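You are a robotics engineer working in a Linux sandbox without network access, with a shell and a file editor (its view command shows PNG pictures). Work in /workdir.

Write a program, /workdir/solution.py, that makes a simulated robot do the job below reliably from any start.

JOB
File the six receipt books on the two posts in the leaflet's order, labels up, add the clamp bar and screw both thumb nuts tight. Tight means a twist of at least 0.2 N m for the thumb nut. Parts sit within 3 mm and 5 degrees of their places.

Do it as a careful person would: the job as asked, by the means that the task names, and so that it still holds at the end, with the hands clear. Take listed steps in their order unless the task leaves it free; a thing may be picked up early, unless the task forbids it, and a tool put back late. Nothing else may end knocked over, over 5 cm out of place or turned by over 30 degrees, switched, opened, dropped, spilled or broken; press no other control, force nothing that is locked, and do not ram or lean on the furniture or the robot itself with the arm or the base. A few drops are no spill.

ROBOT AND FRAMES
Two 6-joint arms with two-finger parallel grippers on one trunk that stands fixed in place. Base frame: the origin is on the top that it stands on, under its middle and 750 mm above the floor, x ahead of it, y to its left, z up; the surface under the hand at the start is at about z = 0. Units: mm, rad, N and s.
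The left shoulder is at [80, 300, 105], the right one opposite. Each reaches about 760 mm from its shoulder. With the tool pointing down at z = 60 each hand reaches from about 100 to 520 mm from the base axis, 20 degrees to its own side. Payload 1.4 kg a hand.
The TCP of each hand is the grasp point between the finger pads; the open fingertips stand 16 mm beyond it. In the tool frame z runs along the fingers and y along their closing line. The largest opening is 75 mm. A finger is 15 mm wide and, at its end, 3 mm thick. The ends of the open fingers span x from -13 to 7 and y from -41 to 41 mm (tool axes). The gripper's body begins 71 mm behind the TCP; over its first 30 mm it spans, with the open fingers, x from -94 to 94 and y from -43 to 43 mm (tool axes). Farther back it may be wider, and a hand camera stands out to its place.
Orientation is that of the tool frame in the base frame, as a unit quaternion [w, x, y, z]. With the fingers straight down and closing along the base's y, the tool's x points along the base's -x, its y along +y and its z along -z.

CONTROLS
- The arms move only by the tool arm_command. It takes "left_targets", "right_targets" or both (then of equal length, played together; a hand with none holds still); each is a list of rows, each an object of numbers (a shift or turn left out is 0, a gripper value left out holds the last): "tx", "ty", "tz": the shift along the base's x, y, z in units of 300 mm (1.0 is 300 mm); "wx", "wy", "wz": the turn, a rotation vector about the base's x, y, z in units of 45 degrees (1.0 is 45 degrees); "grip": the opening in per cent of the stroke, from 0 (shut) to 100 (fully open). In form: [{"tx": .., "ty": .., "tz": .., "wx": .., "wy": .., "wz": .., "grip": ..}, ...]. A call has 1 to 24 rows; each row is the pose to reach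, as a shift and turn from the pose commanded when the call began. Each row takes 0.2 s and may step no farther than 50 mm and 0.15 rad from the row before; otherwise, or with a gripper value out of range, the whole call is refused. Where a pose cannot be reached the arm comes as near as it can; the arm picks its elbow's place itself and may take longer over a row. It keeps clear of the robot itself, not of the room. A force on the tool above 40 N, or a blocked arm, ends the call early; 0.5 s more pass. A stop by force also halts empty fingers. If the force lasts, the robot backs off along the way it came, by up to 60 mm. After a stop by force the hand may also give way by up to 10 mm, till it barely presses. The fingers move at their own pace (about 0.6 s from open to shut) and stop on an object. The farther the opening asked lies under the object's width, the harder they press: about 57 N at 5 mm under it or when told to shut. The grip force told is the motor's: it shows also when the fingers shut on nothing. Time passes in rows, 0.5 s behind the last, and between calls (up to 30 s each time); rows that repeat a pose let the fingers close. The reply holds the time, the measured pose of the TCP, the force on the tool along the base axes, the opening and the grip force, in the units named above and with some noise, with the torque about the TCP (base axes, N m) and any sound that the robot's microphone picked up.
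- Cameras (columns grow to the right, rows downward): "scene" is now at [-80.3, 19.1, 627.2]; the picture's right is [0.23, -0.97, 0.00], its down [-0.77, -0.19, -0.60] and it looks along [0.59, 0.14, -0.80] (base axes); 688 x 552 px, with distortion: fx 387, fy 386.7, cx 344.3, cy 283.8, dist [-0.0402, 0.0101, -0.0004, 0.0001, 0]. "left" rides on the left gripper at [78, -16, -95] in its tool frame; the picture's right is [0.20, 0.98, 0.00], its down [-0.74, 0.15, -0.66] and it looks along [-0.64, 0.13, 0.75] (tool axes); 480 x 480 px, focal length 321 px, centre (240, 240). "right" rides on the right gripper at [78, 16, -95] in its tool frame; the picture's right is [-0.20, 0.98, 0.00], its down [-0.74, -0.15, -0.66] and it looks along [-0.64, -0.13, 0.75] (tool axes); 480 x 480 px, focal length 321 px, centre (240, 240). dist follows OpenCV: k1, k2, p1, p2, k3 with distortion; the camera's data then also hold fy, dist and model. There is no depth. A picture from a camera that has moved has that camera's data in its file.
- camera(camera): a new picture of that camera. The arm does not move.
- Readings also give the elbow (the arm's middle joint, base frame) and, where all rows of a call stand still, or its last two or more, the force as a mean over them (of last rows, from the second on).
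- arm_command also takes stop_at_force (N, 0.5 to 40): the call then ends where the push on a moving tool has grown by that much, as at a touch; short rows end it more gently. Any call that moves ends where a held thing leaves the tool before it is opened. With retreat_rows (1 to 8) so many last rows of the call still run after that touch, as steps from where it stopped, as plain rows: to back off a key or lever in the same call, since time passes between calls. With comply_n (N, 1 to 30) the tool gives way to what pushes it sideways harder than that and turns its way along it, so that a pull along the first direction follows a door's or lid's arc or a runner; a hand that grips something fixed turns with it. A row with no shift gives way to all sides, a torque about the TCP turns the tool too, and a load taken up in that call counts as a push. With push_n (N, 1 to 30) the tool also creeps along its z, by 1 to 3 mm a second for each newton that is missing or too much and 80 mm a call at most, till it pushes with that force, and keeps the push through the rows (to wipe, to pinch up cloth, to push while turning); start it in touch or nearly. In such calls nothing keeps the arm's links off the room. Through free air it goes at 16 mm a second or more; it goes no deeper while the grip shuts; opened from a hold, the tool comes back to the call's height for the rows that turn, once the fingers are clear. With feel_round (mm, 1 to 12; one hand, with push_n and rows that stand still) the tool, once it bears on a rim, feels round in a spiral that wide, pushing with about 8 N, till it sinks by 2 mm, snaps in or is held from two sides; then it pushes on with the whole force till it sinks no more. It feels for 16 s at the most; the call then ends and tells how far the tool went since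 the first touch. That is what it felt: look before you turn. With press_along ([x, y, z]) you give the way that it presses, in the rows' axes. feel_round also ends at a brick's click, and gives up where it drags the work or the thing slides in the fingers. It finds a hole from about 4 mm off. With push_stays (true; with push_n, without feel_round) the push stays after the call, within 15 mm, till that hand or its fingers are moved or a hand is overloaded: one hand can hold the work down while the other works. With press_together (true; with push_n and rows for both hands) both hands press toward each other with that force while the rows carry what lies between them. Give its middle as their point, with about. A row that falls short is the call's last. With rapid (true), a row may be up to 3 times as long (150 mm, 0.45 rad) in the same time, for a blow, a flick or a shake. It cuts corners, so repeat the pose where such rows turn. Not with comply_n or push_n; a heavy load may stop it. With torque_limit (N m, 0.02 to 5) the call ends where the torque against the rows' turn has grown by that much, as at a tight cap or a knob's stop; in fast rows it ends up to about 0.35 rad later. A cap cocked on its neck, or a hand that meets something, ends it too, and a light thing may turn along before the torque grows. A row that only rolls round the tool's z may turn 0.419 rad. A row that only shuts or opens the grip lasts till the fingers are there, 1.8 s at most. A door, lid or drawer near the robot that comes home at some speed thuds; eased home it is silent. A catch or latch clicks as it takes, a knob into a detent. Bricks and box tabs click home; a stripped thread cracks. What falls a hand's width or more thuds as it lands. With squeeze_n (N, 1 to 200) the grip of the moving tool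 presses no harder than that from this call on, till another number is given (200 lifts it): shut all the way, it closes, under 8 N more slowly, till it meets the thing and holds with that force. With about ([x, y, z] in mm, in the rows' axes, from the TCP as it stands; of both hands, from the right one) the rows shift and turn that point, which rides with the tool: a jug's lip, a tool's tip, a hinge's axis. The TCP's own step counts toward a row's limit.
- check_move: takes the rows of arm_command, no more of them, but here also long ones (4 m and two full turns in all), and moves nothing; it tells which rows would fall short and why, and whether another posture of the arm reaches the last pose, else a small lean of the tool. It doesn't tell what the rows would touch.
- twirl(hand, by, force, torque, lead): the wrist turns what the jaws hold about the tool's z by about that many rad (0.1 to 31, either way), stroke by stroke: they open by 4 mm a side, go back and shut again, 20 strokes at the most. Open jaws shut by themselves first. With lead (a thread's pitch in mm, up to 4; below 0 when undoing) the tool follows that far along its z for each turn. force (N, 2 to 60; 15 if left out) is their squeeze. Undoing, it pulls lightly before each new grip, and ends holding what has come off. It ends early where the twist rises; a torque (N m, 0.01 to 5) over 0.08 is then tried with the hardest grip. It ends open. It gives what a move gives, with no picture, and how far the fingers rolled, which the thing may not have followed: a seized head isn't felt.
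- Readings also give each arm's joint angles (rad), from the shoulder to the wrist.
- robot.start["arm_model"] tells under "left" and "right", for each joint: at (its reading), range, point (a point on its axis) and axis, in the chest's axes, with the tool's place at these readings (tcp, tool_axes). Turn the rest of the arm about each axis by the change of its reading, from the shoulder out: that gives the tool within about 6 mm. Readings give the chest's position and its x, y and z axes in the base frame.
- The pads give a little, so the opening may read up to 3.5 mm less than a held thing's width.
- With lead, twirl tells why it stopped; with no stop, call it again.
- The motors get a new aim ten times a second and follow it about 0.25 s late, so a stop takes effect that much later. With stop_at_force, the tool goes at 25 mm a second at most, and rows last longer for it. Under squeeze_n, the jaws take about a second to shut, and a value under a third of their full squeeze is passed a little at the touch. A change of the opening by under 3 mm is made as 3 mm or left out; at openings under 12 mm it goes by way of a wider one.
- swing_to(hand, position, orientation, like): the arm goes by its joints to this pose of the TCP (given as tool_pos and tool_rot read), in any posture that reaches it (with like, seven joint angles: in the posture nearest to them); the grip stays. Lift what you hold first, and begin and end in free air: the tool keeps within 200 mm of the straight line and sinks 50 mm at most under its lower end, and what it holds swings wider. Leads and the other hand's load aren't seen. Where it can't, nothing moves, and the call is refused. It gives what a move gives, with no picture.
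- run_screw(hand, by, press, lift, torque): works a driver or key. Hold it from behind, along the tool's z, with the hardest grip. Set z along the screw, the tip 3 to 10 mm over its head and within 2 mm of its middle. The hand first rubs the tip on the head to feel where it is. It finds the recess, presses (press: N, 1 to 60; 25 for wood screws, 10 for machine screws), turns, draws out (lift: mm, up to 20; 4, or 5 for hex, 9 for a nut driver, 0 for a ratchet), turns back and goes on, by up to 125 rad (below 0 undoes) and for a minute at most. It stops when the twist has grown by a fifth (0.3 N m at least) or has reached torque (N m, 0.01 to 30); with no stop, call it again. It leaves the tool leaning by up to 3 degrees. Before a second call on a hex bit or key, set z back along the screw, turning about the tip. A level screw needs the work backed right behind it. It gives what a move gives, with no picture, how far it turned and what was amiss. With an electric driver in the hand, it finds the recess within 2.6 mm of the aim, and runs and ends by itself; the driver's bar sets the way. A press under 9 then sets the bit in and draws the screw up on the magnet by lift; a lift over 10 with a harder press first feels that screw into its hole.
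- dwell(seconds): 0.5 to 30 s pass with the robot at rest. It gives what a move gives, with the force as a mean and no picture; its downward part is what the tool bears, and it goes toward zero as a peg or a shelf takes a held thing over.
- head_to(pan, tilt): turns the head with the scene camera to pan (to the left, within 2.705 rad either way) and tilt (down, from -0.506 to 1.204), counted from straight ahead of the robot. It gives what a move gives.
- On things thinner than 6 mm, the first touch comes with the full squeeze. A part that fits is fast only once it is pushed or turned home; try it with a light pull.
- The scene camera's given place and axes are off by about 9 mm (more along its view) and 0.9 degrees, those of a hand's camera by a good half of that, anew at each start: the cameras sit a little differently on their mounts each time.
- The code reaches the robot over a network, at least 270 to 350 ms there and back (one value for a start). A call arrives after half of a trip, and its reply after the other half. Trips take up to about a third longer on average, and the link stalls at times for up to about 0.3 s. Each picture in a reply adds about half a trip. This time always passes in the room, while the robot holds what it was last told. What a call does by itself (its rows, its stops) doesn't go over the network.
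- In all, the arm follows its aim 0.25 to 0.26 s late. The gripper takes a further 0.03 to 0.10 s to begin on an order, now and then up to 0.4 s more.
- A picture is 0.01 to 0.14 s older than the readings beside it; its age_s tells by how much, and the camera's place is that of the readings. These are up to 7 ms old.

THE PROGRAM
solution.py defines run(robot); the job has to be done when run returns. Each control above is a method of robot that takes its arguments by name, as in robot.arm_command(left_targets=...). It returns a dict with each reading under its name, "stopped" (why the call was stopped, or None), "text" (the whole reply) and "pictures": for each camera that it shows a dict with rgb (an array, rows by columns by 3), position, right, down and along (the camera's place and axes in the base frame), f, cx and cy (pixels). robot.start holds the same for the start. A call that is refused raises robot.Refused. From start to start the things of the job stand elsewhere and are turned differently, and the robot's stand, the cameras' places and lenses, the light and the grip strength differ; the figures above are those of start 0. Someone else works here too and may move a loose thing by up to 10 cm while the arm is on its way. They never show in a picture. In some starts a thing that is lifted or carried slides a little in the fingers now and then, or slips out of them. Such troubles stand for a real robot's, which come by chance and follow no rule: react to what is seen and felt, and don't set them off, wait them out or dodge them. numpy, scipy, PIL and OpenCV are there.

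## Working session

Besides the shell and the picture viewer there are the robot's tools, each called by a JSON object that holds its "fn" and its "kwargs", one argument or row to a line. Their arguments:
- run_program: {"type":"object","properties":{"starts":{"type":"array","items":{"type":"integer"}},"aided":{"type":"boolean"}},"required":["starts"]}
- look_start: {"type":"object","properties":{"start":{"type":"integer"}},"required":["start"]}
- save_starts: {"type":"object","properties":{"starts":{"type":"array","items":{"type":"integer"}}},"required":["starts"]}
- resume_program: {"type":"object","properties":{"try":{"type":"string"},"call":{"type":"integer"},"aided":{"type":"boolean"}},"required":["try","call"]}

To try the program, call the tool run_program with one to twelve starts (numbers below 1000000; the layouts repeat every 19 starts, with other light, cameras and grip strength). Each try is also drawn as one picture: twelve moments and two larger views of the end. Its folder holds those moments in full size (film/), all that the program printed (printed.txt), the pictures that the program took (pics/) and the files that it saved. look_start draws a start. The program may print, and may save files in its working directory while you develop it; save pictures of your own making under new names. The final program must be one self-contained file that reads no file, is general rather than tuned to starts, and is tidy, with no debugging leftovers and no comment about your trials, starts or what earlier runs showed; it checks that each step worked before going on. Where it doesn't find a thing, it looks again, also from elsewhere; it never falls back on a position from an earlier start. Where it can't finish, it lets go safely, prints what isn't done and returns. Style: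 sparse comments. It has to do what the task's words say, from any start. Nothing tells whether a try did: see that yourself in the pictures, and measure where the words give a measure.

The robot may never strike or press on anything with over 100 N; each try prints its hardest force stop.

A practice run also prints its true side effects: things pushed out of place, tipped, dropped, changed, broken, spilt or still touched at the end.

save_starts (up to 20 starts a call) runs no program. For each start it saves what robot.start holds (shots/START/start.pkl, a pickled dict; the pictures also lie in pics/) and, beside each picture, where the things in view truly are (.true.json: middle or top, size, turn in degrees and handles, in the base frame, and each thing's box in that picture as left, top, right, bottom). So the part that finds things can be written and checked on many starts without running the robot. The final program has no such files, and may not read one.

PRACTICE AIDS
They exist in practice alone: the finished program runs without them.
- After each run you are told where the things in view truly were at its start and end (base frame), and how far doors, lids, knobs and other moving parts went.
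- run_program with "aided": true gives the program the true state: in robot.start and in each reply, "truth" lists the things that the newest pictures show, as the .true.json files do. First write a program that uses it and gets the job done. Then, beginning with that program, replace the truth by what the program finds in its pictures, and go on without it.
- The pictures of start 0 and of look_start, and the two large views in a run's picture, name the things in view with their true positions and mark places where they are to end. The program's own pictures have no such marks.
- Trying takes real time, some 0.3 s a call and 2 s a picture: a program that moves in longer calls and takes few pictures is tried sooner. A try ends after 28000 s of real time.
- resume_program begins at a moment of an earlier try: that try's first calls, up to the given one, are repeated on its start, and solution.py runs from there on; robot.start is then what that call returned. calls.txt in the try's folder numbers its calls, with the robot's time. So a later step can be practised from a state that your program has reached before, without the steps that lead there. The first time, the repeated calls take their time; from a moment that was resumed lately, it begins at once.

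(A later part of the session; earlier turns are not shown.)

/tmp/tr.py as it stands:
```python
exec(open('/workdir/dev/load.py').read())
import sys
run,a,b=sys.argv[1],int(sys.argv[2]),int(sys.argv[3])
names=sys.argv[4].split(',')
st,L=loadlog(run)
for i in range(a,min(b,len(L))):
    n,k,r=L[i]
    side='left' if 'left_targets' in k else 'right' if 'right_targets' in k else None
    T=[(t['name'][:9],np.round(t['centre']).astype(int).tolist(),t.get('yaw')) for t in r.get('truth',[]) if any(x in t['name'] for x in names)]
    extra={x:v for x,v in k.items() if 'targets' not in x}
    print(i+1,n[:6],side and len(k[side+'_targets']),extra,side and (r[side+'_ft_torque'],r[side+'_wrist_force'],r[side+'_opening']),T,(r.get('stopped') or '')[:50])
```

{"fn": "run_program", "kwargs": {
  "starts": [298,317,296,315,290,293,285,287,289,300,301,303],
  "aided": true
}}

```text
start 298: the program ran to its end; ended at 1426 s after 553 calls; force stops 0; side effects: none; picture: runs/030_start298/film.png
truly, at the start (base frame, mm): post file base middle [411.0, -81.0, 51.0], turned -79.0 degrees; january receipt book middle [315.0, -323.0, 14.0], turned -81.0 degrees; february receipt book middle [486.0, 215.0, 14.0], turned -169.0 degrees; march receipt book middle [212.0, 232.0, 14.0], turned -67.0 degrees; april receipt book middle [231.0, -333.0, 14.0], turned -84.0 degrees; may receipt book middle [322.0, 207.0, 14.0], turned -87.0 degrees; june receipt book middle [398.0, -313.0, 14.0], turned -85.0 degrees; clamp bar middle [499.0, 102.0, 16.0], turned -78.0 degrees; thumb nut middle [457.0, -234.0, 16.0], turned 32.0 degrees; thumb nut middle [489.0, -382.0, 16.0], turned -71.0 degrees; right receipt board middle [332.0, -321.0, 4.0], turned -83.0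 degrees; left receipt board middle [340.0, 207.0, 4.0], turned -90.0 degrees; ballpoint pen middle [321.0, -470.0, 4.0], turned -172.0 degrees; tape roll middle [705.0, 235.0, 24.0], turned 180.0 degrees; receipt file leaflet middle [740.0, -45.0, 133.0], turned -90.0 degrees
truly, at the end (base frame, mm): post file base middle [411.0, -81.0, 51.0], turned -79.0 degrees; january receipt book middle [408.0, -82.0, 22.0], turned -79.0 degrees; february receipt book middle [409.0, -82.0, 33.0], turned -79.0 degrees; march receipt book middle [408.0, -81.0, 45.0], turned -79.0 degrees; april receipt book middle [408.0, -81.0, 57.0], turned -79.0 degrees; may receipt book middle [408.0, -82.0, 69.0], turned -79.0 degrees; june receipt book middle [408.0, -81.0, 81.0], turned -79.0 degrees; clamp bar middle [424.0, -79.0, 97.0], turned -79.0 degrees; thumb nut middle [417.0, -39.0, 99.0], turned -78.0 degrees; thumb nut middle [432.0, -118.0, 99.0], turned 158.0 degrees; ballpoint pen middle [321.0, -470.0, 4.0], turned -172.0 degrees; right receipt board middle [332.0, -321.0, 4.0], turned -83.0 degrees; left receipt board middle [340.0, 207.0, 4.0], turned -90.0 degrees; visitor chair middle [90.0, -416.0, -359.0], turned 90.0 degrees
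truly, parts that move: file cover turns from 0 (shut) to 178 (open) degrees: -0 at the start, -0 to -0 on the way, -0 at the end

start 317: the program ran to its end; ended at 1412 s after 536 calls; force stops 0; side effects: none; picture: runs/030_start317/film.png
truly, at the start (base frame, mm): post file base middle [411.0, -81.0, 51.0], turned -79.0 degrees; january receipt book middle [315.0, -323.0, 14.0], turned -81.0 degrees; february receipt book middle [486.0, 215.0, 14.0], turned -169.0 degrees; march receipt book middle [212.0, 232.0, 14.0], turned -67.0 degrees; april receipt book middle [231.0, -333.0, 14.0], turned -84.0 degrees; may receipt book middle [322.0, 207.0, 14.0], turned -87.0 degrees; june receipt book middle [398.0, -313.0, 14.0], turned -85.0 degrees; clamp bar middle [499.0, 102.0, 16.0], turned -78.0 degrees; thumb nut middle [457.0, -234.0, 16.0], turned 32.0 degrees; thumb nut middle [489.0, -382.0, 16.0], turned -71.0 degrees; right receipt board middle [332.0, -321.0, 4.0], turned -83.0 degrees; left receipt board middle [340.0, 207.0, 4.0], turned -90.0 degrees; ballpoint pen middle [321.0, -470.0, 4.0], turned -172.0 degrees; tape roll middle [705.0, 235.0, 24.0], turned 180.0 degrees; receipt file leaflet middle [740.0, -45.0, 133.0], turned -90.0 degrees
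truly, at the end (base frame, mm): post file base middle [411.0, -81.0, 51.0], turned -79.0 degrees; january receipt book middle [409.0, -81.0, 22.0], turned -79.0 degrees; february receipt book middle [409.0, -82.0, 33.0], turned -79.0 degrees; march receipt book middle [409.0, -81.0, 45.0], turned -79.0 degrees; april receipt book middle [408.0, -81.0, 57.0], turned -79.0 degrees; may receipt book middle [408.0, -81.0, 69.0], turned -79.0 degrees; june receipt book middle [409.0, -81.0, 81.0], turned -79.0 degrees; clamp bar middle [425.0, -79.0, 97.0], turned -79.0 degrees; thumb nut middle [417.0, -39.0, 99.0], turned -71.0 degrees; thumb nut middle [432.0, -118.0, 99.0], turned 135.0 degrees; ballpoint pen middle [321.0, -470.0, 4.0], turned -172.0 degrees; right receipt board middle [332.0, -321.0, 4.0], turned -83.0 degrees; left receipt board middle [340.0, 207.0, 4.0], turned -90.0 degrees; visitor chair middle [90.0, -416.0, -359.0], turned 90.0 degrees
truly, parts that move: file cover turns from 0 (shut) to 178 (open) degrees: -0 at the start, -0 to -0 on the way, -0 at the end

start 296: the program ran to its end; ended at 1713 s after 649 calls; force stops 0; side effects: none; picture: runs/030_start296/film.png
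truly, at the start (base frame, mm): post file base middle [383.0, 172.0, 51.0], turned -91.0 degrees; january receipt book middle [309.0, -111.0, 14.0], turned -89.0 degrees; february receipt book middle [414.0, 401.0, 14.0], turned -89.0 degrees; march receipt book middle [211.0, 343.0, 14.0], turned 178.0 degrees; april receipt book middle [224.0, -110.0, 14.0], turned -92.0 degrees; may receipt book middle [495.0, 384.0, 14.0], turned -92.0 degrees; june receipt book middle [392.0, -112.0, 14.0], turned -93.0 degrees; clamp bar middle [371.0, 278.0, 8.0], turned -1.0 degrees; thumb nut middle [455.0, -189.0, 16.0], turned 88.0 degrees; thumb nut middle [463.0, -85.0, 16.0], turned 103.0 degrees; ballpoint pen middle [321.0, -270.0, 4.0], turned -172.0 degrees; left receipt board middle [348.0, 398.0, 4.0], turned -87.0 degrees; right receipt board middle [327.0, -112.0, 4.0], turned -91.0 degrees; file cover middle [569.0, -541.0, 44.0], turned to -0.0 degrees (shut 0.0, open 178.0); lever arch file middle [570.0, -540.0, 23.0], turned 138.0 degrees; file cover middle [476.0, -616.0, 119.0], turned to -0.0 degrees (shut 0.0, open 178.0)
truly, at the end (base frame, mm): post file base middle [383.0, 172.0, 51.0], turned -91.0 degrees; january receipt book middle [382.0, 172.0, 22.0], turned -91.0 degrees; february receipt book middle [382.0, 171.0, 33.0], turned -91.0 degrees; march receipt book middle [382.0, 172.0, 45.0], turned -91.0 degrees; april receipt book middle [382.0, 172.0, 57.0], turned -91.0 degrees; may receipt book middle [381.0, 171.0, 69.0], turned -92.0 degrees; june receipt book middle [381.0, 171.0, 81.0], turned -91.0 degrees; clamp bar middle [397.0, 172.0, 97.0], turned 89.0 degrees; thumb nut middle [398.0, 211.0, 99.0], turned 173.0 degrees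; thumb nut middle [397.0, 131.0, 99.0], turned -41.0 degrees; left receipt board middle [348.0, 398.0, 4.0], turned -87.0 degrees; ballpoint pen middle [321.0, -270.0, 4.0], turned -172.0 degrees; file cover middle [476.0, -616.0, 119.0], turned to -0.0 degrees (shut 0.0, open 178.0); lever arch file middle [475.0, -615.0, 83.0], turned -144.0 degrees; file cover middle [569.0, -541.0, 44.0], turned to -0.0 degrees (shut 0.0, open 178.0); lever arch file middle [570.0, -540.0, 23.0], turned 138.0 degrees
truly, parts that move: file cover turns from 0 (shut) to 178 (open) degrees: -0 at the start, -0 to -0 on the way, -0 at the end; file cover turns from 0 (shut) to 178 (open) degrees: -0 at the start, -0 to -0 on the way, -0 at the end; file cover turns from 0 (shut) to 178 (open) degrees: -0 at the start, -0 to -0 on the way, -0 at the end

start 315: the program ran to its end; ended at 528 s after 253 calls; force stops 0; side effects: none; picture: runs/030_start315/film.png
truly, at the start (base frame, mm): post file base middle [383.0, 172.0, 51.0], turned -91.0 degrees; january receipt book middle [309.0, -111.0, 14.0], turned -89.0 degrees; february receipt book middle [414.0, 401.0, 14.0], turned -89.0 degrees; march receipt book middle [211.0, 343.0, 14.0], turned 178.0 degrees; april receipt book middle [224.0, -110.0, 14.0], turned -92.0 degrees; may receipt book middle [495.0, 384.0, 14.0], turned -92.0 degrees; june receipt book middle [392.0, -112.0, 14.0], turned -93.0 degrees; clamp bar middle [371.0, 278.0, 8.0], turned -1.0 degrees; thumb nut middle [455.0, -189.0, 16.0], turned 88.0 degrees; thumb nut middle [463.0, -85.0, 16.0], turned 103.0 degrees; ballpoint pen middle [321.0, -270.0, 4.0], turned -172.0 degrees; left receipt board middle [348.0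, 398.0, 4.0], turned -87.0 degrees; right receipt board middle [327.0, -112.0, 4.0], turned -91.0 degrees; file cover middle [569.0, -541.0, 44.0], turned to -0.0 degrees (shut 0.0, open 178.0); lever arch file middle [570.0, -540.0, 23.0], turned 138.0 degrees; file cover middle [476.0, -616.0, 119.0], turned to -0.0 degrees (shut 0.0, open 178.0)
truly, at the end (base frame, mm): post file base middle [383.0, 172.0, 51.0], turned -91.0 degrees; january receipt book middle [381.0, 172.0, 22.0], turned -91.0 degrees; february receipt book middle [381.0, 171.0, 34.0], turned -91.0 degrees; march receipt book middle [381.0, 172.0, 46.0], turned -91.0 degrees; april receipt book middle [380.0, 171.0, 58.0], turned -91.0 degrees; may receipt book middle [510.0, 384.0, 12.0], turned -92.0 degrees; june receipt book middle [392.0, -112.0, 14.0], turned -93.0 degrees; clamp bar middle [371.0, 278.0, 8.0], turned -1.0 degrees; thumb nut middle [455.0, -189.0, 16.0], turned 88.0 degrees; thumb nut middle [463.0, -85.0, 16.0], turned 103.0 degrees; left receipt board middle [348.0, 398.0, 4.0], turned -87.0 degrees; ballpoint pen middle [321.0, -270.0, 4.0], turned -172.0 degrees; file cover middle [476.0, -616.0, 119.0], turned to -0.0 degrees (shut 0.0, open 178.0); lever arch file middle [475.0, -615.0, 83.0], turned -144.0 degrees; file cover middle [569.0, -541.0, 44.0], turned to -0.0 degrees (shut 0.0, open 178.0); lever arch file middle [570.0, -540.0, 23.0], turned 138.0 degrees
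truly, parts that move: file cover turns from 0 (shut) to 178 (open) degrees: -0 at the start, -0 to -0 on the way, -0 at the end; file cover turns from 0 (shut) to 178 (open) degrees: -0 at the start, -0 to -0 on the way, -0 at the end; file cover turns from 0 (shut) to 178 (open) degrees: -0 at the start, -0 to -0 on the way, -0 at the end
Stopped - May book: no hand can take it. Not done: May book, June book, clamp bar, first thumb nut, second thumb nut

start 290: the program ran to its end; ended at 1485 s after 616 calls; force stops 0; side effects: none; picture: runs/030_start290/film.png
truly, at the start (base frame, mm): post file base middle [349.0, -61.0, 51.0], turned -107.0 degrees; january receipt book middle [337.0, -295.0, 14.0], turned -91.0 degrees; february receipt book middle [435.0, 209.0, 14.0], turned -90.0 degrees; march receipt book middle [215.0, 262.0, 14.0], turned -63.0 degrees; april receipt book middle [252.0, -290.0, 14.0], turned -94.0 degrees; may receipt book middle [340.0, 222.0, 14.0], turned 104.0 degrees; june receipt book middle [419.0, -300.0, 14.0], turned -95.0 degrees; clamp bar middle [518.0, 180.0, 18.0], turned -90.0 degrees; thumb nut middle [491.0, -212.0, 16.0], turned 4.0 degrees; thumb nut middle [405.0, -428.0, 8.0], turned 157.0 degrees; right receipt board middle [354.0, -296.0, 4.0], turned -93.0 degrees; left receipt board middle [370.0, 206.0, 4.0], turned -88.0 degrees; ballpoint pen middle [321.0, -470.0, 4.0], turned -172.0 degrees; tape roll middle [705.0, 235.0, 24.0], turned 180.0 degrees; receipt file leaflet middle [740.0, -45.0, 133.0], turned -90.0 degrees
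truly, at the end (base frame, mm): post file base middle [349.0, -61.0, 51.0], turned -107.0 degrees; january receipt book middle [347.0, -60.0, 22.0], turned -106.0 degrees; february receipt book middle [346.0, -61.0, 33.0], turned -107.0 degrees; march receipt book middle [346.0, -61.0, 45.0], turned -106.0 degrees; april receipt book middle [347.0, -60.0, 57.0], turned -106.0 degrees; may receipt book middle [347.0, -60.0, 69.0], turned -107.0 degrees; june receipt book middle [346.0, -61.0, 81.0], turned -106.0 degrees; clamp bar middle [362.0, -65.0, 97.0], turned -106.0 degrees; thumb nut middle [351.0, -103.0, 99.0], turned -86.0 degrees; thumb nut middle [373.0, -27.0, 99.0], turned -162.0 degrees; ballpoint pen middle [321.0, -470.0, 4.0], turned -172.0 degrees; right receipt board middle [354.0, -296.0, 4.0], turned -93.0 degrees; left receipt board middle [370.0, 206.0, 4.0], turned -88.0 degrees; visitor chair middle [90.0, -416.0, -359.0], turned 90.0 degrees
truly, parts that move: file cover turns from 0 (shut) to 178 (open) degrees: -0 at the start, -0 to -0 on the way, -0 at the end; file cover turns from 0 (shut) to 178 (open) degrees: -0 at the start, -0 to -0 on the way, -0 at the end; file cover turns from 0 (shut) to 178 (open) degrees: -0 at the start, -0 to -0 on the way, -0 at the end

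start 293: the program ran to its end; ended at 1814 s after 668 calls; force stops 0; side effects: none; picture: runs/030_start293/film.png
truly, at the start (base frame, mm): post file base middle [447.0, 24.0, 51.0], turned -176.0 degrees; january receipt book middle [350.0, -253.0, 14.0], turned -89.0 degrees; february receipt book middle [439.0, 235.0, 14.0], turned -89.0 degrees; march receipt book middle [230.0, 278.0, 14.0], turned -167.0 degrees; april receipt book middle [265.0, -252.0, 14.0], turned -92.0 degrees; may receipt book middle [356.0, 231.0, 14.0], turned -84.0 degrees; june receipt book middle [518.0, -165.0, 14.0], turned 83.0 degrees; clamp bar middle [504.0, 238.0, 18.0], turned -87.0 degrees; thumb nut middle [425.0, -163.0, 16.0], turned -115.0 degrees; thumb nut middle [500.0, -331.0, 16.0], turned -43.0 degrees; right receipt board middle [367.0, -253.0, 4.0], turned -91.0 degrees; left receipt board middle [374.0, 232.0, 4.0], turned -87.0 degrees; ballpoint pen middle [321.0, -420.0, 4.0], turned -172.0 degrees; tape roll middle [705.0, 285.0, 24.0], turned 180.0 degrees; file cover middle [569.0, -691.0, 44.0], turned to -0.0 degrees (shut 0.0, open 178.0); lever arch file middle [570.0, -690.0, 23.0], turned 138.0 degrees
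truly, at the end (base frame, mm): post file base middle [447.0, 24.0, 51.0], turned -176.0 degrees; january receipt book middle [447.0, 27.0, 22.0], turned -176.0 degrees; february receipt book middle [447.0, 27.0, 33.0], turned -176.0 degrees; march receipt book middle [446.0, 27.0, 45.0], turned -176.0 degrees; april receipt book middle [446.0, 27.0, 57.0], turned -176.0 degrees; may receipt book middle [446.0, 27.0, 69.0], turned -177.0 degrees; june receipt book middle [447.0, 27.0, 81.0], turned -176.0 degrees; clamp bar middle [448.0, 11.0, 97.0], turned 4.0 degrees; thumb nut middle [408.0, 8.0, 99.0], turned 105.0 degrees; thumb nut middle [488.0, 13.0, 99.0], turned -179.0 degrees; ballpoint pen middle [321.0, -420.0, 4.0], turned -172.0 degrees; right receipt board middle [367.0, -253.0, 4.0], turned -91.0 degrees; left receipt board middle [374.0, 232.0, 4.0], turned -87.0 degrees; file cover middle [476.0, -766.0, 119.0], turned to -0.0 degrees (shut 0.0, open 178.0); visitor chair middle [90.0, -366.0, -359.0], turned 90.0 degrees; lever arch file middle [475.0, -765.0, 83.0], turned -144.0 degrees
truly, parts that move: file cover turns from 0 (shut) to 178 (open) degrees: -0 at the start, -0 to -0 on the way, -0 at the end; file cover turns from 0 (shut) to 178 (open) degrees: -0 at the start, -0 to -0 on the way, -0 at the end; file cover turns from 0 (shut) to 178 (open) degrees: -0 at the start, -0 to -0 on the way, -0 at the end

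start 285: the program ran to its end; ended at 1344 s after 540 calls; force stops 0; side effects: none; picture: runs/030_start285/film.png
truly, at the start (base frame, mm): post file base middle [280.0, 114.0, 51.0], turned -8.0 degrees; january receipt book middle [274.0, -149.0, 14.0], turned -95.0 degrees; february receipt book middle [367.0, 340.0, 14.0], turned -94.0 degrees; march receipt book middle [175.0, 306.0, 14.0], turned 102.0 degrees; april receipt book middle [190.0, -138.0, 14.0], turned -98.0 degrees; may receipt book middle [283.0, 343.0, 14.0], turned -89.0 degrees; june receipt book middle [357.0, -159.0, 14.0], turned -99.0 degrees; clamp bar middle [452.0, 255.0, 17.0], turned -69.0 degrees; thumb nut middle [337.0, -266.0, 10.0], turned -176.0 degrees; thumb nut middle [435.0, -197.0, 16.0], turned -151.0 degrees; left receipt board middle [301.0, 343.0, 4.0], turned -92.0 degrees; ballpoint pen middle [271.0, -320.0, 4.0], turned -172.0 degrees; right receipt board middle [292.0, -151.0, 4.0], turned -97.0 degrees; tape roll middle [655.0, 385.0, 24.0], turned 180.0 degrees; file cover middle [519.0, -591.0, 44.0], turned to -0.0 degrees (shut 0.0, open 178.0); lever arch file middle [520.0, -590.0, 23.0], turned 138.0 degrees
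truly, at the end (base frame, mm): post file base middle [280.0, 115.0, 51.0], turned -8.0 degrees; january receipt book middle [280.0, 113.0, 22.0], turned -9.0 degrees; february receipt book middle [279.0, 113.0, 33.0], turned -9.0 degrees; march receipt book middle [280.0, 113.0, 45.0], turned -9.0 degrees; april receipt book middle [280.0, 112.0, 57.0], turned -8.0 degrees; may receipt book middle [280.0, 113.0, 69.0], turned -8.0 degrees; june receipt book middle [279.0, 112.0, 81.0], turned -8.0 degrees; clamp bar middle [283.0, 128.0, 97.0], turned -8.0 degrees; thumb nut middle [322.0, 123.0, 99.0], turned 160.0 degrees; thumb nut middle [243.0, 134.0, 99.0], turned 106.0 degrees; ballpoint pen middle [271.0, -320.0, 4.0], turned -172.0 degrees; left receipt board middle [301.0, 343.0, 4.0], turned -92.0 degrees; file cover middle [426.0, -666.0, 119.0], turned to -0.0 degrees (shut 0.0, open 178.0); lever arch file middle [425.0, -665.0, 83.0], turned -144.0 degrees; file cover middle [519.0, -591.0, 44.0], turned to -0.0 degrees (shut 0.0, open 178.0); right receipt board middle [292.0, -151.0, 4.0], turned -97.0 degrees
truly, parts that move: file cover turns from 0 (shut) to 178 (open) degrees: -0 at the start, -0 to -0 on the way, -0 at the end; file cover turns from 0 (shut) to 178 (open) degrees: -0 at the start, -0 to -0 on the way, -0 at the end; file cover turns from 0 (shut) to 178 (open) degrees: -0 at the start, -0 to -0 on the way, -0 at the end

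start 287: the program ran to its end; ended at 1468 s after 599 calls; force stops 0; side effects: none; picture: runs/030_start287/film.png
truly, at the start (base frame, mm): post file base middle [354.0, 143.0, 51.0], turned 164.0 degrees; january receipt book middle [327.0, -161.0, 14.0], turned -93.0 degrees; february receipt book middle [361.0, 340.0, 14.0], turned -89.0 degrees; march receipt book middle [167.0, 286.0, 14.0], turned 104.0 degrees; april receipt book middle [242.0, -153.0, 14.0], turned -96.0 degrees; may receipt book middle [277.0, 336.0, 14.0], turned -84.0 degrees; june receipt book middle [408.0, -262.0, 14.0], turned -92.0 degrees; clamp bar middle [455.0, 309.0, 16.0], turned 79.0 degrees; thumb nut middle [467.0, -75.0, 16.0], turned 42.0 degrees; thumb nut middle [468.0, -224.0, 16.0], turned 162.0 degrees; left receipt board middle [296.0, 337.0, 4.0], turned -87.0 degrees; ballpoint pen middle [271.0, -320.0, 4.0], turned -172.0 degrees; right receipt board middle [344.0, -162.0, 4.0], turned -95.0 degrees; tape roll middle [655.0, 385.0, 24.0], turned 180.0 degrees; file cover middle [519.0, -591.0, 44.0], turned to -0.0 degrees (shut 0.0, open 178.0); lever arch file middle [520.0, -590.0, 23.0], turned 138.0 degrees
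truly, at the end (base frame, mm): post file base middle [354.0, 143.0, 51.0], turned 164.0 degrees; january receipt book middle [355.0, 145.0, 22.0], turned 164.0 degrees; february receipt book middle [355.0, 145.0, 33.0], turned 163.0 degrees; march receipt book middle [355.0, 145.0, 45.0], turned 164.0 degrees; april receipt book middle [354.0, 145.0, 57.0], turned 163.0 degrees; may receipt book middle [354.0, 146.0, 69.0], turned 164.0 degrees; june receipt book middle [355.0, 145.0, 81.0], turned 163.0 degrees; clamp bar middle [349.0, 129.0, 97.0], turned -16.0 degrees; thumb nut middle [388.0, 118.0, 99.0], turned -77.0 degrees; thumb nut middle [312.0, 141.0, 99.0], turned 68.0 degrees; ballpoint pen middle [271.0, -320.0, 4.0], turned -172.0 degrees; left receipt board middle [295.0, 337.0, 4.0], turned -87.0 degrees; file cover middle [426.0, -666.0, 119.0], turned to -0.0 degrees (shut 0.0, open 178.0); lever arch file middle [425.0, -665.0, 83.0], turned -144.0 degrees; file cover middle [519.0, -591.0, 44.0], turned to -0.0 degrees (shut 0.0, open 178.0); lever arch file middle [520.0, -590.0, 23.0], turned 138.0 degrees
truly, parts that move: file cover turns from 0 (shut) to 178 (open) degrees: -0 at the start, -0 to -0 on the way, -0 at the end; file cover turns from 0 (shut) to 178 (open) degrees: -0 at the start, -0 to -0 on the way, -0 at the end; file cover turns from 0 (shut) to 178 (open) degrees: -0 at the start, -0 to -0 on the way, -0 at the end

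start 289: the program ran to its end; ended at 1319 s after 517 calls; force stops 0; side effects: none; picture: runs/030_start289/film.png
truly, at the start (base frame, mm): post file base middle [333.0, -30.0, 51.0], turned -112.0 degrees; january receipt book middle [307.0, -274.0, 14.0], turned -90.0 degrees; february receipt book middle [362.0, 253.0, 14.0], turned -96.0 degrees; march receipt book middle [169.0, 231.0, 14.0], turned 93.0 degrees; april receipt book middle [222.0, -271.0, 14.0], turned -93.0 degrees; may receipt book middle [278.0, 259.0, 14.0], turned -91.0 degrees; june receipt book middle [390.0, -277.0, 14.0], turned -94.0 degrees; clamp bar middle [457.0, 264.0, 17.0], turned 40.0 degrees; thumb nut middle [462.0, -172.0, 11.0], turned 173.0 degrees; thumb nut middle [457.0, -267.0, 16.0], turned -175.0 degrees; right receipt board middle [324.0, -274.0, 4.0], turned -92.0 degrees; left receipt board middle [296.0, 258.0, 4.0], turned -94.0 degrees; ballpoint pen middle [271.0, -420.0, 4.0], turned -172.0 degrees; tape roll middle [655.0, 285.0, 24.0], turned 180.0 degrees; receipt file leaflet middle [645.0, 8.0, 133.0], turned -88.0 degrees; label packet middle [795.0, -320.0, 2.0], turned -166.0 degrees
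truly, at the end (base frame, mm): post file base middle [334.0, -31.0, 51.0], turned -112.0 degrees; january receipt book middle [332.0, -29.0, 22.0], turned -112.0 degrees; february receipt book middle [331.0, -30.0, 33.0], turned -112.0 degrees; march receipt book middle [331.0, -30.0, 45.0], turned -112.0 degrees; april receipt book middle [331.0, -29.0, 57.0], turned -112.0 degrees; may receipt book middle [332.0, -30.0, 69.0], turned -112.0 degrees; june receipt book middle [332.0, -29.0, 81.0], turned -112.0 degrees; clamp bar middle [346.0, -36.0, 97.0], turned -112.0 degrees; thumb nut middle [331.0, -73.0, 99.0], turned -14.0 degrees; thumb nut middle [362.0, 1.0, 99.0], turned 107.0 degrees; ballpoint pen middle [271.0, -420.0, 4.0], turned -172.0 degrees; left receipt board middle [296.0, 258.0, 4.0], turned -94.0 degrees; right receipt board middle [324.0, -274.0, 4.0], turned -92.0 degrees; file cover middle [426.0, -766.0, 119.0], turned to -0.0 degrees (shut 0.0, open 178.0); lever arch file middle [425.0, -765.0, 83.0], turned -144.0 degrees; file cover middle [519.0, -691.0, 44.0], turned to -0.0 degrees (shut 0.0, open 178.0)
truly, parts that move: file cover turns from 0 (shut) to 178 (open) degrees: -0 at the start, -0 to -0 on the way, -0 at the end; file cover turns from 0 (shut) to 178 (open) degrees: -0 at the start, -0 to -0 on the way, -0 at the end; file cover turns from 0 (shut) to 178 (open) degrees: -0 at the start, -0 to -0 on the way, -0 at the end

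start 300: the program ran to its end; ended at 1621 s after 638 calls; force stops 0; side effects: none; picture: runs/030_start300/film.png
truly, at the start (base frame, mm): post file base middle [398.0, 194.0, 51.0], turned -161.0 degrees; january receipt book middle [291.0, -131.0, 14.0], turned -90.0 degrees; february receipt book middle [444.0, 412.0, 14.0], turned -91.0 degrees; march receipt book middle [224.0, 340.0, 14.0], turned -1.0 degrees; april receipt book middle [206.0, -128.0, 14.0], turned -93.0 degrees; may receipt book middle [360.0, 410.0, 14.0], turned -86.0 degrees; june receipt book middle [386.0, -85.0, 14.0], turned 101.0 degrees; clamp bar middle [508.0, 413.0, 18.0], turned -89.0 degrees; thumb nut middle [464.0, -172.0, 11.0], turned 30.0 degrees; thumb nut middle [519.0, -223.0, 8.0], turned 118.0 degrees; ballpoint pen middle [321.0, -270.0, 4.0], turned -172.0 degrees; left receipt board middle [378.0, 411.0, 4.0], turned -89.0 degrees; right receipt board middle [309.0, -132.0, 4.0], turned -92.0 degrees; file cover middle [569.0, -541.0, 44.0], turned to -0.0 degrees (shut 0.0, open 178.0); lever arch file middle [570.0, -540.0, 23.0], turned 138.0 degrees; file cover middle [476.0, -616.0, 119.0], turned to -0.0 degrees (shut 0.0, open 178.0)
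truly, at the end (base frame, mm): post file base middle [398.0, 194.0, 51.0], turned -162.0 degrees; january receipt book middle [397.0, 196.0, 22.0], turned -162.0 degrees; february receipt book middle [397.0, 196.0, 33.0], turned -162.0 degrees; march receipt book middle [398.0, 196.0, 45.0], turned -162.0 degrees; april receipt book middle [398.0, 197.0, 57.0], turned -162.0 degrees; may receipt book middle [397.0, 196.0, 69.0], turned -162.0 degrees; june receipt book middle [397.0, 197.0, 81.0], turned -162.0 degrees; clamp bar middle [402.0, 180.0, 97.0], turned -162.0 degrees; thumb nut middle [364.0, 168.0, 99.0], turned -160.0 degrees; thumb nut middle [440.0, 193.0, 99.0], turned 137.0 degrees; left receipt board middle [378.0, 411.0, 4.0], turned -89.0 degrees; ballpoint pen middle [321.0, -270.0, 4.0], turned -172.0 degrees; file cover middle [476.0, -616.0, 119.0], turned to -0.0 degrees (shut 0.0, open 178.0); lever arch file middle [475.0, -615.0, 83.0], turned -144.0 degrees; right receipt board middle [309.0, -132.0, 4.0], turned -92.0 degrees; file cover middle [569.0, -541.0, 44.0], turned to -0.0 degrees (shut 0.0, open 178.0)
truly, parts that move: file cover turns from 0 (shut) to 178 (open) degrees: -0 at the start, -0 to -0 on the way, -0 at the end; file cover turns from 0 (shut) to 178 (open) degrees: -0 at the start, -0 to -0 on the way, -0 at the end; file cover turns from 0 (shut) to 178 (open) degrees: -0 at the start, -0 to -0 on the way, -0 at the end

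start 301: the program ran to its end; ended at 1535 s after 569 calls; force stops 0; side effects: none; picture: runs/030_start301/film.png
truly, at the start (base frame, mm): post file base middle [362.0, -75.0, 51.0], turned -73.0 degrees; january receipt book middle [343.0, -320.0, 14.0], turned -88.0 degrees; february receipt book middle [429.0, 198.0, 14.0], turned -86.0 degrees; march receipt book middle [199.0, 257.0, 13.0], turned -61.0 degrees; april receipt book middle [258.0, -320.0, 14.0], turned -91.0 degrees; may receipt book middle [346.0, 190.0, 14.0], turned -81.0 degrees; june receipt book middle [426.0, -320.0, 14.0], turned -92.0 degrees; clamp bar middle [524.0, 151.0, 16.0], turned -95.0 degrees; thumb nut middle [518.0, -252.0, 9.0], turned -15.0 degrees; thumb nut middle [421.0, -427.0, 11.0], turned 173.0 degrees; right receipt board middle [360.0, -320.0, 4.0], turned -90.0 degrees; left receipt board middle [364.0, 192.0, 4.0], turned -84.0 degrees; ballpoint pen middle [321.0, -470.0, 4.0], turned -172.0 degrees; tape roll middle [705.0, 235.0, 24.0], turned 180.0 degrees; receipt file leaflet middle [740.0, -45.0, 133.0], turned -90.0 degrees
truly, at the end (base frame, mm): post file base middle [362.0, -75.0, 51.0], turned -74.0 degrees; january receipt book middle [360.0, -76.0, 22.0], turned -73.0 degrees; february receipt book middle [360.0, -76.0, 33.0], turned -73.0 degrees; march receipt book middle [360.0, -76.0, 45.0], turned -74.0 degrees; april receipt book middle [360.0, -75.0, 57.0], turned -74.0 degrees; may receipt book middle [360.0, -76.0, 69.0], turned -74.0 degrees; june receipt book middle [360.0, -76.0, 81.0], turned -73.0 degrees; clamp bar middle [375.0, -72.0, 97.0], turned -73.0 degrees; thumb nut middle [387.0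, -110.0, 99.0], turned -165.0 degrees; thumb nut middle [364.0, -33.0, 99.0], turned -168.0 degrees; ballpoint pen middle [321.0, -470.0, 4.0], turned -172.0 degrees; right receipt board middle [360.0, -320.0, 4.0], turned -90.0 degrees; left receipt board middle [364.0, 192.0, 4.0], turned -85.0 degrees; visitor chair middle [90.0, -416.0, -359.0], turned 90.0 degrees
truly, parts that move: file cover turns from 0 (shut) to 178 (open) degrees: -0 at the start, -0 to -0 on the way, -0 at the end; file cover turns from 0 (shut) to 178 (open) degrees: -0 at the start, -0 to -0 on the way, -0 at the end; file cover turns from 0 (shut) to 178 (open) degrees: -0 at the start, -0 to -0 on the way, -0 at the end

start 303: the program ran to its end; ended at 1611 s after 631 calls; force stops 0; side effects: none; picture: runs/030_start303/film.png
truly, at the start (base frame, mm): post file base middle [409.0, 187.0, 51.0], turned 160.0 degrees; january receipt book middle [308.0, -117.0, 14.0], turned -91.0 degrees; february receipt book middle [455.0, 401.0, 14.0], turned -101.0 degrees; march receipt book middle [249.0, 451.0, 14.0], turned -43.0 degrees; april receipt book middle [224.0, -112.0, 14.0], turned -94.0 degrees; may receipt book middle [372.0, 415.0, 14.0], turned -96.0 degrees; june receipt book middle [448.0, -120.0, 14.0], turned 42.0 degrees; clamp bar middle [518.0, 391.0, 18.0], turned -99.0 degrees; thumb nut middle [516.0, -223.0, 8.0], turned -32.0 degrees; thumb nut middle [479.0, -11.0, 8.0], turned -130.0 degrees; ballpoint pen middle [321.0, -270.0, 4.0], turned -172.0 degrees; left receipt board middle [390.0, 412.0, 4.0], turned -99.0 degrees; right receipt board middle [326.0, -118.0, 4.0], turned -93.0 degrees; file cover middle [569.0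, -541.0, 44.0], turned to -0.0 degrees (shut 0.0, open 178.0); lever arch file middle [570.0, -540.0, 23.0], turned 138.0 degrees; file cover middle [476.0, -616.0, 119.0], turned to -0.0 degrees (shut 0.0, open 178.0)
truly, at the end (base frame, mm): post file base middle [409.0, 187.0, 51.0], turned 159.0 degrees; january receipt book middle [411.0, 189.0, 22.0], turned 159.0 degrees; february receipt book middle [411.0, 189.0, 33.0], turned 159.0 degrees; march receipt book middle [411.0, 189.0, 45.0], turned 159.0 degrees; april receipt book middle [410.0, 189.0, 57.0], turned 159.0 degrees; may receipt book middle [410.0, 189.0, 69.0], turned 159.0 degrees; june receipt book middle [410.0, 189.0, 81.0], turned 160.0 degrees; clamp bar middle [404.0, 174.0, 97.0], turned 160.0 degrees; thumb nut middle [367.0, 188.0, 99.0], turned -109.0 degrees; thumb nut middle [442.0, 160.0, 99.0], turned 106.0 degrees; left receipt board middle [390.0, 412.0, 4.0], turned -99.0 degrees; ballpoint pen middle [321.0, -270.0, 4.0], turned -172.0 degrees; file cover middle [476.0, -616.0, 119.0], turned to -0.0 degrees (shut 0.0, open 178.0); lever arch file middle [475.0, -615.0, 83.0], turned -144.0 degrees; right receipt board middle [326.0, -118.0, 4.0], turned -93.0 degrees; file cover middle [569.0, -541.0, 44.0], turned to -0.0 degrees (shut 0.0, open 178.0)
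truly, parts that move: file cover turns from 0 (shut) to 178 (open) degrees: -0 at the start, -0 to -0 on the way, -0 at the end; file cover turns from 0 (shut) to 178 (open) degrees: -0 at the start, -0 to -0 on the way, -0 at the end; file cover turns from 0 (shut) to 178 (open) degrees: -0 at the start, -0 to -0 on the way, -0 at the end
```

```bash
cd /workdir; sed -n '/CHECKPOINT.*April/,$p' runs/030_start315/debug.txt | cut -c1-170 | head -90; python3 /tmp/tr.py 030_start315 140 185 may | cut -c1-200; grep -c FAILED runs/030_*/debug.txt
```

```text
 141  318.9 CHECKPOINT 141 April book
 141  318.9 May book (498.5,386.0,8.1) yaw -91.6 up [-0.05 -0.04] left 3.6 [ 0.  0. 19.] [ 0.  0. -1.] direct
 144  328.2    refit May book 0.96 216 [-0.  -2.1  1.3 -0.5  0.3 -0.2]
 146  330.0    refit May book 0.96 218 [-0.4  0.3 -0.3  0.2 -0.   0. ]
 150  339.8    at grasp [ 0.2 -0.4  1.4 -0.1 -0.3 -0.1]
 151  341.9    opening 47.7 33.8
 153  343.5    hold 0.9 188 [-0.3  0.4 -2.2 -0.1  0.4 -0.2] 47.7 33.7 0.0
 153  343.5    shift [-54.99   0.83   0.  ]
 154  347.8 FAILED May book stopped in row 6 (left hand): the held thing left the tool; the commanded pose is now the measured one
 163  363.6    examine May book [498.12 385.37  15.46] 
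        0.96 (499.4,385.7,8.0) yaw -89.9 up [-0.55  0.02] 
        0.96 (499.5,385.8,7.9) yaw -89.9 up [-0.57 -0.  ] 
        0.96 (499.5,385.8,7.9) yaw -89.9 up [-0.6  -0.01] 
        0.96 (499.5,385.8,7.9) yaw -89.9 up [-0.59 -0.01]
 163  363.6 May book (499.4,385.7,8.0) yaw -89.9 up [-0.55  0.02] left 3.9 [ 0.  0. 19.] [ 0.  0. -1.] direct
 165  367.4    refit May book 0.96 218 [-0.8 -2.   0.8  0.7  0.2 -0. ]
 167  369.2    refit May book 0.97 217 [ 0.2  0.  -0.2 -0.2 -0.1  0. ]
 171  379.3    at grasp [-0.5  0.5  1.5  0.2 -0.2 -0.1]
 172  381.5    opening 47.7 33.9
 174  383.1    hold 0.96 196 [ 1.6  0.2 -2.1 -0.5  0.4  0. ] 47.7 33.7 0.0
 174  383.1    shift [-54.99   0.83   0.  ]
 175  386.8 FAILED May book stopped in row 4 (left hand): the held thing left the tool; the commanded pose is now the measured one
 186  406.2    examine May book [502.72 387.8   12.  ] 
        0.96 (513.7,384.5,5.6) yaw -92.2 up [10.11  0.46] 
        0.96 (513.7,384.5,5.6) yaw -92.2 up [10.1   0.46] 
        0.96 (513.7,384.5,5.6) yaw -92.2 up [10.11  0.46] 
        0.96 (513.7,384.5,5.6) yaw -92.2 up [10.11  0.46]
 188  411.0 FAILED May book no hand can take it
 195  422.4    examine May book [514.72 384.59  11.53] 
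        0.97 (513.5,384.5,5.4) yaw -92.2 up [10.26  0.5 ] 
        0.97 (513.5,384.5,5.4) yaw -92.2 up [10.25  0.5 ] 
        0.97 (513.5,384.5,5.4) yaw -92.2 up [10.25  0.49] 
        0.97 (513.5,384.5,5.4) yaw -92.2 up [10.25  0.49]
 197  427.2 FAILED May book no hand can take it
 204  438.6    examine May book [514.61 384.53  11.33] 
        0.96 (513.6,384.6,5.5) yaw -92.2 up [10.24  0.55] 
        0.96 (513.6,384.6,5.5) yaw -92.2 up [10.25  0.55] 
        0.96 (513.6,384.6,5.5) yaw -92.2 up [10.25  0.55] 
        0.96 (513.6,384.6,5.6) yaw -92.2 up [10.25  0.56]
 206  443.4 FAILED May book no hand can take it
 213  454.8    examine May book [514.68 384.69  11.45] 
        0.96 (513.5,384.7,5.6) yaw -92.1 up [10.25  0.53] 
        0.96 (513.5,384.7,5.5) yaw -92.1 up [10.25  0.53] 
        0.96 (513.5,384.7,5.5) yaw -92.1 up [10.25  0.53] 
        0.96 (513.5,384.7,5.5) yaw -92.1 up [10.25  0.52]
 215  459.7 FAILED May book no hand can take it
 222  471.0    examine May book [514.6  384.79  11.45] 
        0.95 (513.6,384.6,5.3) yaw -92.2 up [10.26  0.52] 
        0.95 (513.6,384.6,5.3) yaw -92.2 up [10.25  0.52] 
        0.95 (513.6,384.6,5.3) yaw -92.2 up [10.24  0.51] 
        0.95 (513.6,384.6,5.3) yaw -92.2 up [10.25  0.52]
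 224  475.9 FAILED May book no hand can take it
 231  487.5    examine May book [514.71 384.61  11.23] 
        0.98 (513.5,384.8,5.4) yaw -92.2 up [10.24  0.52] 
        0.98 (513.5,384.7,5.4) yaw -92.2 up [10.24  0.52] 
        0.98 (513.5,384.7,5.4) yaw -92.2 up [10.24  0.52] 
        0.98 (513.5,384.8,5.4) yaw -92.2 up [10.23  0.52]
 233  492.3 FAILED May book no hand can take it
 240  503.7    examine May book [514.57 384.8   11.34] 
        0.95 (513.8,384.5,5.4) yaw -92.2 up [10.19  0.53] 
        0.95 (513.8,384.5,5.4) yaw -92.2 up [10.19  0.52] 
        0.95 (513.8,384.5,5.4) yaw -92.2 up [10.19  0.52] 
        0.95 (513.8,384.5,5.4) yaw -92.2 up [10.18  0.52]
 242  508.5 FAILED May book no hand can take it
 249  519.9    examine May book [514.88 384.53  11.31] 
        0.97 (513.7,384.3,5.7) yaw -92.2 up [10.25  0.54] 
        0.97 (513.7,384.3,5.7) yaw -92.2 up [10.25  0.54] 
        0.97 (513.7,384.3,5.7) yaw -92.2 up [10.25  0.54] 
        0.97 (513.7,384.3,5.7) yaw -92.2 up [10.24  0.54]
 251  524.7 FAILED May book no hand can take it
 253  528.0 END
141 camera None {'camera': 'left'} None [('may recei', [495, 384, 14], -92.0)] 
142 arm_co 24 {} ([0.01, 0.11, -0.04], [10.3, 1.3, 5.1], 74.7) [('may recei', [495, 384, 14], -92.0)] 
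143 arm_co 8 {} ([-0.02, 0.07, 0.06], [5.1, 1.0, 2.3], 74.7) [('may recei', [495, 384, 14], -92.0)] 
144 camera None {'camera': 'left'} None [('may recei', [495, 384, 14], -92.0)] 
145 arm_co 2 {} ([-0.06, 0.11, -0.02], [6.4, 2.3, 2.9], 74.7) [('may recei', [495, 384, 14], -92.0)] 
146 camera None {'camera': 'left'} None [('may recei', [495, 384, 14], -92.0)] 
147 arm_co 1 {} ([-0.03, -0.02, -0.02], [-2.8, -0.1, 0.1], 63.6) [('may recei', [495, 384, 14], -92.0)] 
148 arm_co 2 {} ([-0.02, 0.06, -0.02], [5.6, 1.9, 2.2], 63.6) [('may recei', [495, 384, 14], -92.0)] 
149 arm_co 12 {} ([-0.03, -0.02, -0.02], [-0.4, -0.8, -0.5], 63.6) [('may recei', [495, 384, 14], -92.0)] 
150 arm_co 12 {} ([-0.02, -0.02, -0.01], [0.9, 1.5, -0.1], 63.6) [('may recei', [495, 384, 14], -92.0)] 
151 arm_co 1 {'squeeze_n': 40.0} ([-0.02, -0.01, -0.03], [-2.2, 0.3, 0.1], 47.7) [('may recei', [494, 383, 15], -92.0)] 
152 arm_co 4 {} ([0.0, -0.05, -0.01], [-6.6, -1.7, -3.3], 47.7) [('may recei', [493, 383, 46], -92.0)] 
153 camera None {'camera': 'left'} None [('may recei', [493, 383, 46], -92.0)] 
154 arm_co 18 {} ([0.02, -0.02, 0.0], [-0.5, 1.4, 0.3], 0.0) [('may recei', [495, 384, 14], -90.0)] stopped in row 6 (left hand): the held thing left 
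155 dwell None {'seconds': 0.5} None [('may recei', [495, 384, 14], -90.0)] 
156 arm_co 1 {} ([0.01, -0.02, -0.03], [0.1, 0.0, -0.2], 14.1) [('may recei', [495, 384, 14], -90.0)] 
157 dwell None {'seconds': 0.5} None [('may recei', [495, 384, 14], -90.0)] 
158 arm_co 14 {} ([-0.03, 0.01, 0.06], [3.6, 4.1, 3.9], 75.0) [('may recei', [495, 384, 14], -90.0)] 
159 camera None {'camera': 'scene'} None [('may recei', [495, 384, 14], -90.0)] 
160 arm_co 13 {} ([-0.02, 0.04, -0.07], [-3.3, -1.3, -1.2], 75.0) [('may recei', [495, 384, 14], -90.0)] 
161 camera None {'camera': 'left'} None [('may recei', [495, 384, 14], -90.0)] 
162 arm_co 14 {} ([0.01, -0.03, 0.06], [-0.5, -0.4, -1.1], 75.0) [('may recei', [495, 384, 14], -90.0)] 
163 camera None {'camera': 'left'} None [('may recei', [495, 384, 14], -90.0)] 
164 arm_co 9 {} ([0.0, 0.03, 0.06], [4.0, 1.3, 1.4], 75.0) [('may recei', [495, 384, 14], -90.0)] 
165 camera None {'camera': 'left'} None [('may recei', [495, 384, 14], -90.0)] 
166 arm_co 2 {} ([0.01, 0.09, 0.01], [5.5, 0.7, 1.7], 75.0) [('may recei', [495, 384, 14], -90.0)] 
167 camera None {'camera': 'left'} None [('may recei', [495, 384, 14], -90.0)] 
168 arm_co 1 {} ([0.03, -0.07, 0.01], [-10.2, -1.1, -3.0], 63.9) [('may recei', [495, 384, 14], -90.0)] 
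169 arm_co 4 {} ([0.0, 0.07, -0.02], [3.1, 0.6, 1.6], 63.9) [('may recei', [495, 384, 14], -90.0)] 
170 arm_co 12 {} ([0.03, -0.02, 0.04], [-2.4, -0.5, -0.1], 63.9) [('may recei', [495, 384, 14], -90.0)] 
171 arm_co 12 {} ([-0.01, 0.0, 0.02], [-0.2, 0.0, 0.3], 63.9) [('may recei', [495, 384, 14], -90.0)] 
172 arm_co 1 {'squeeze_n': 40.0} ([0.0, 0.04, 0.02], [2.2, -0.2, 0.4], 47.7) [('may recei', [495, 384, 14], -90.0)] 
173 arm_co 4 {} ([0.08, -0.06, 0.0], [-0.6, -0.5, -3.7], 47.7) [('may recei', [494, 384, 44], -90.0)] 
174 camera None {'camera': 'left'} None [('may recei', [494, 384, 44], -90.0)] 
175 arm_co 21 {} ([0.0, 0.02, 0.05], [4.9, 0.6, 2.4], 0.0) [('may recei', [510, 384, 12], -92.0)] stopped in row 4 (left hand): the held thing left 
176 dwell None {'seconds': 0.5} None [('may recei', [510, 384, 12], -92.0)] 
177 arm_co 1 {} ([0.0, 0.0, -0.01], [-1.6, 0.1, -1.7], 14.1) [('may recei', [510, 384, 12], -92.0)] 
178 arm_co 2 {} ([0.01, 0.05, 0.02], [4.9, -0.3, 1.4], 14.1) [('may recei', [510, 384, 12], -92.0)] 
179 dwell None {'seconds': 0.5} None [('may recei', [510, 384, 12], -92.0)] 
180 arm_co 23 {} ([0.1, 0.09, 0.03], [0.0, -4.4, -1.8], 75.0) [('may recei', [510, 384, 12], -92.0)] 
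181 camera None {'camera': 'scene'} None [('may recei', [510, 384, 12], -92.0)] 
182 camera None {'camera': 'scene'} None [('may recei', [510, 384, 12], -92.0)] 
183 arm_co 13 {} ([-0.01, -0.01, -0.04], [-7.4, -1.4, -4.1], 75.0) [('may recei', [510, 384, 12], -92.0)] 
184 camera None {'camera': 'left'} None [('may recei', [510, 384, 12], -92.0)] 
185 arm_co 14 {} ([-0.04, -0.03, 0.04], [-4.1, -0.1, -3.1], 75.0) [('may recei', [510, 384, 12], -92.0)] 
runs/030_start285/debug.txt:0
runs/030_start287/debug.txt:1
runs/030_start289/debug.txt:0
runs/030_start290/debug.txt:2
runs/030_start293/debug.txt:1
runs/030_start296/debug.txt:3
runs/030_start298/debug.txt:0
runs/030_start300/debug.txt:1
runs/030_start301/debug.txt:0
runs/030_start303/debug.txt:1
runs/030_start315/debug.txt:10
runs/030_start317/debug.txt:0
```

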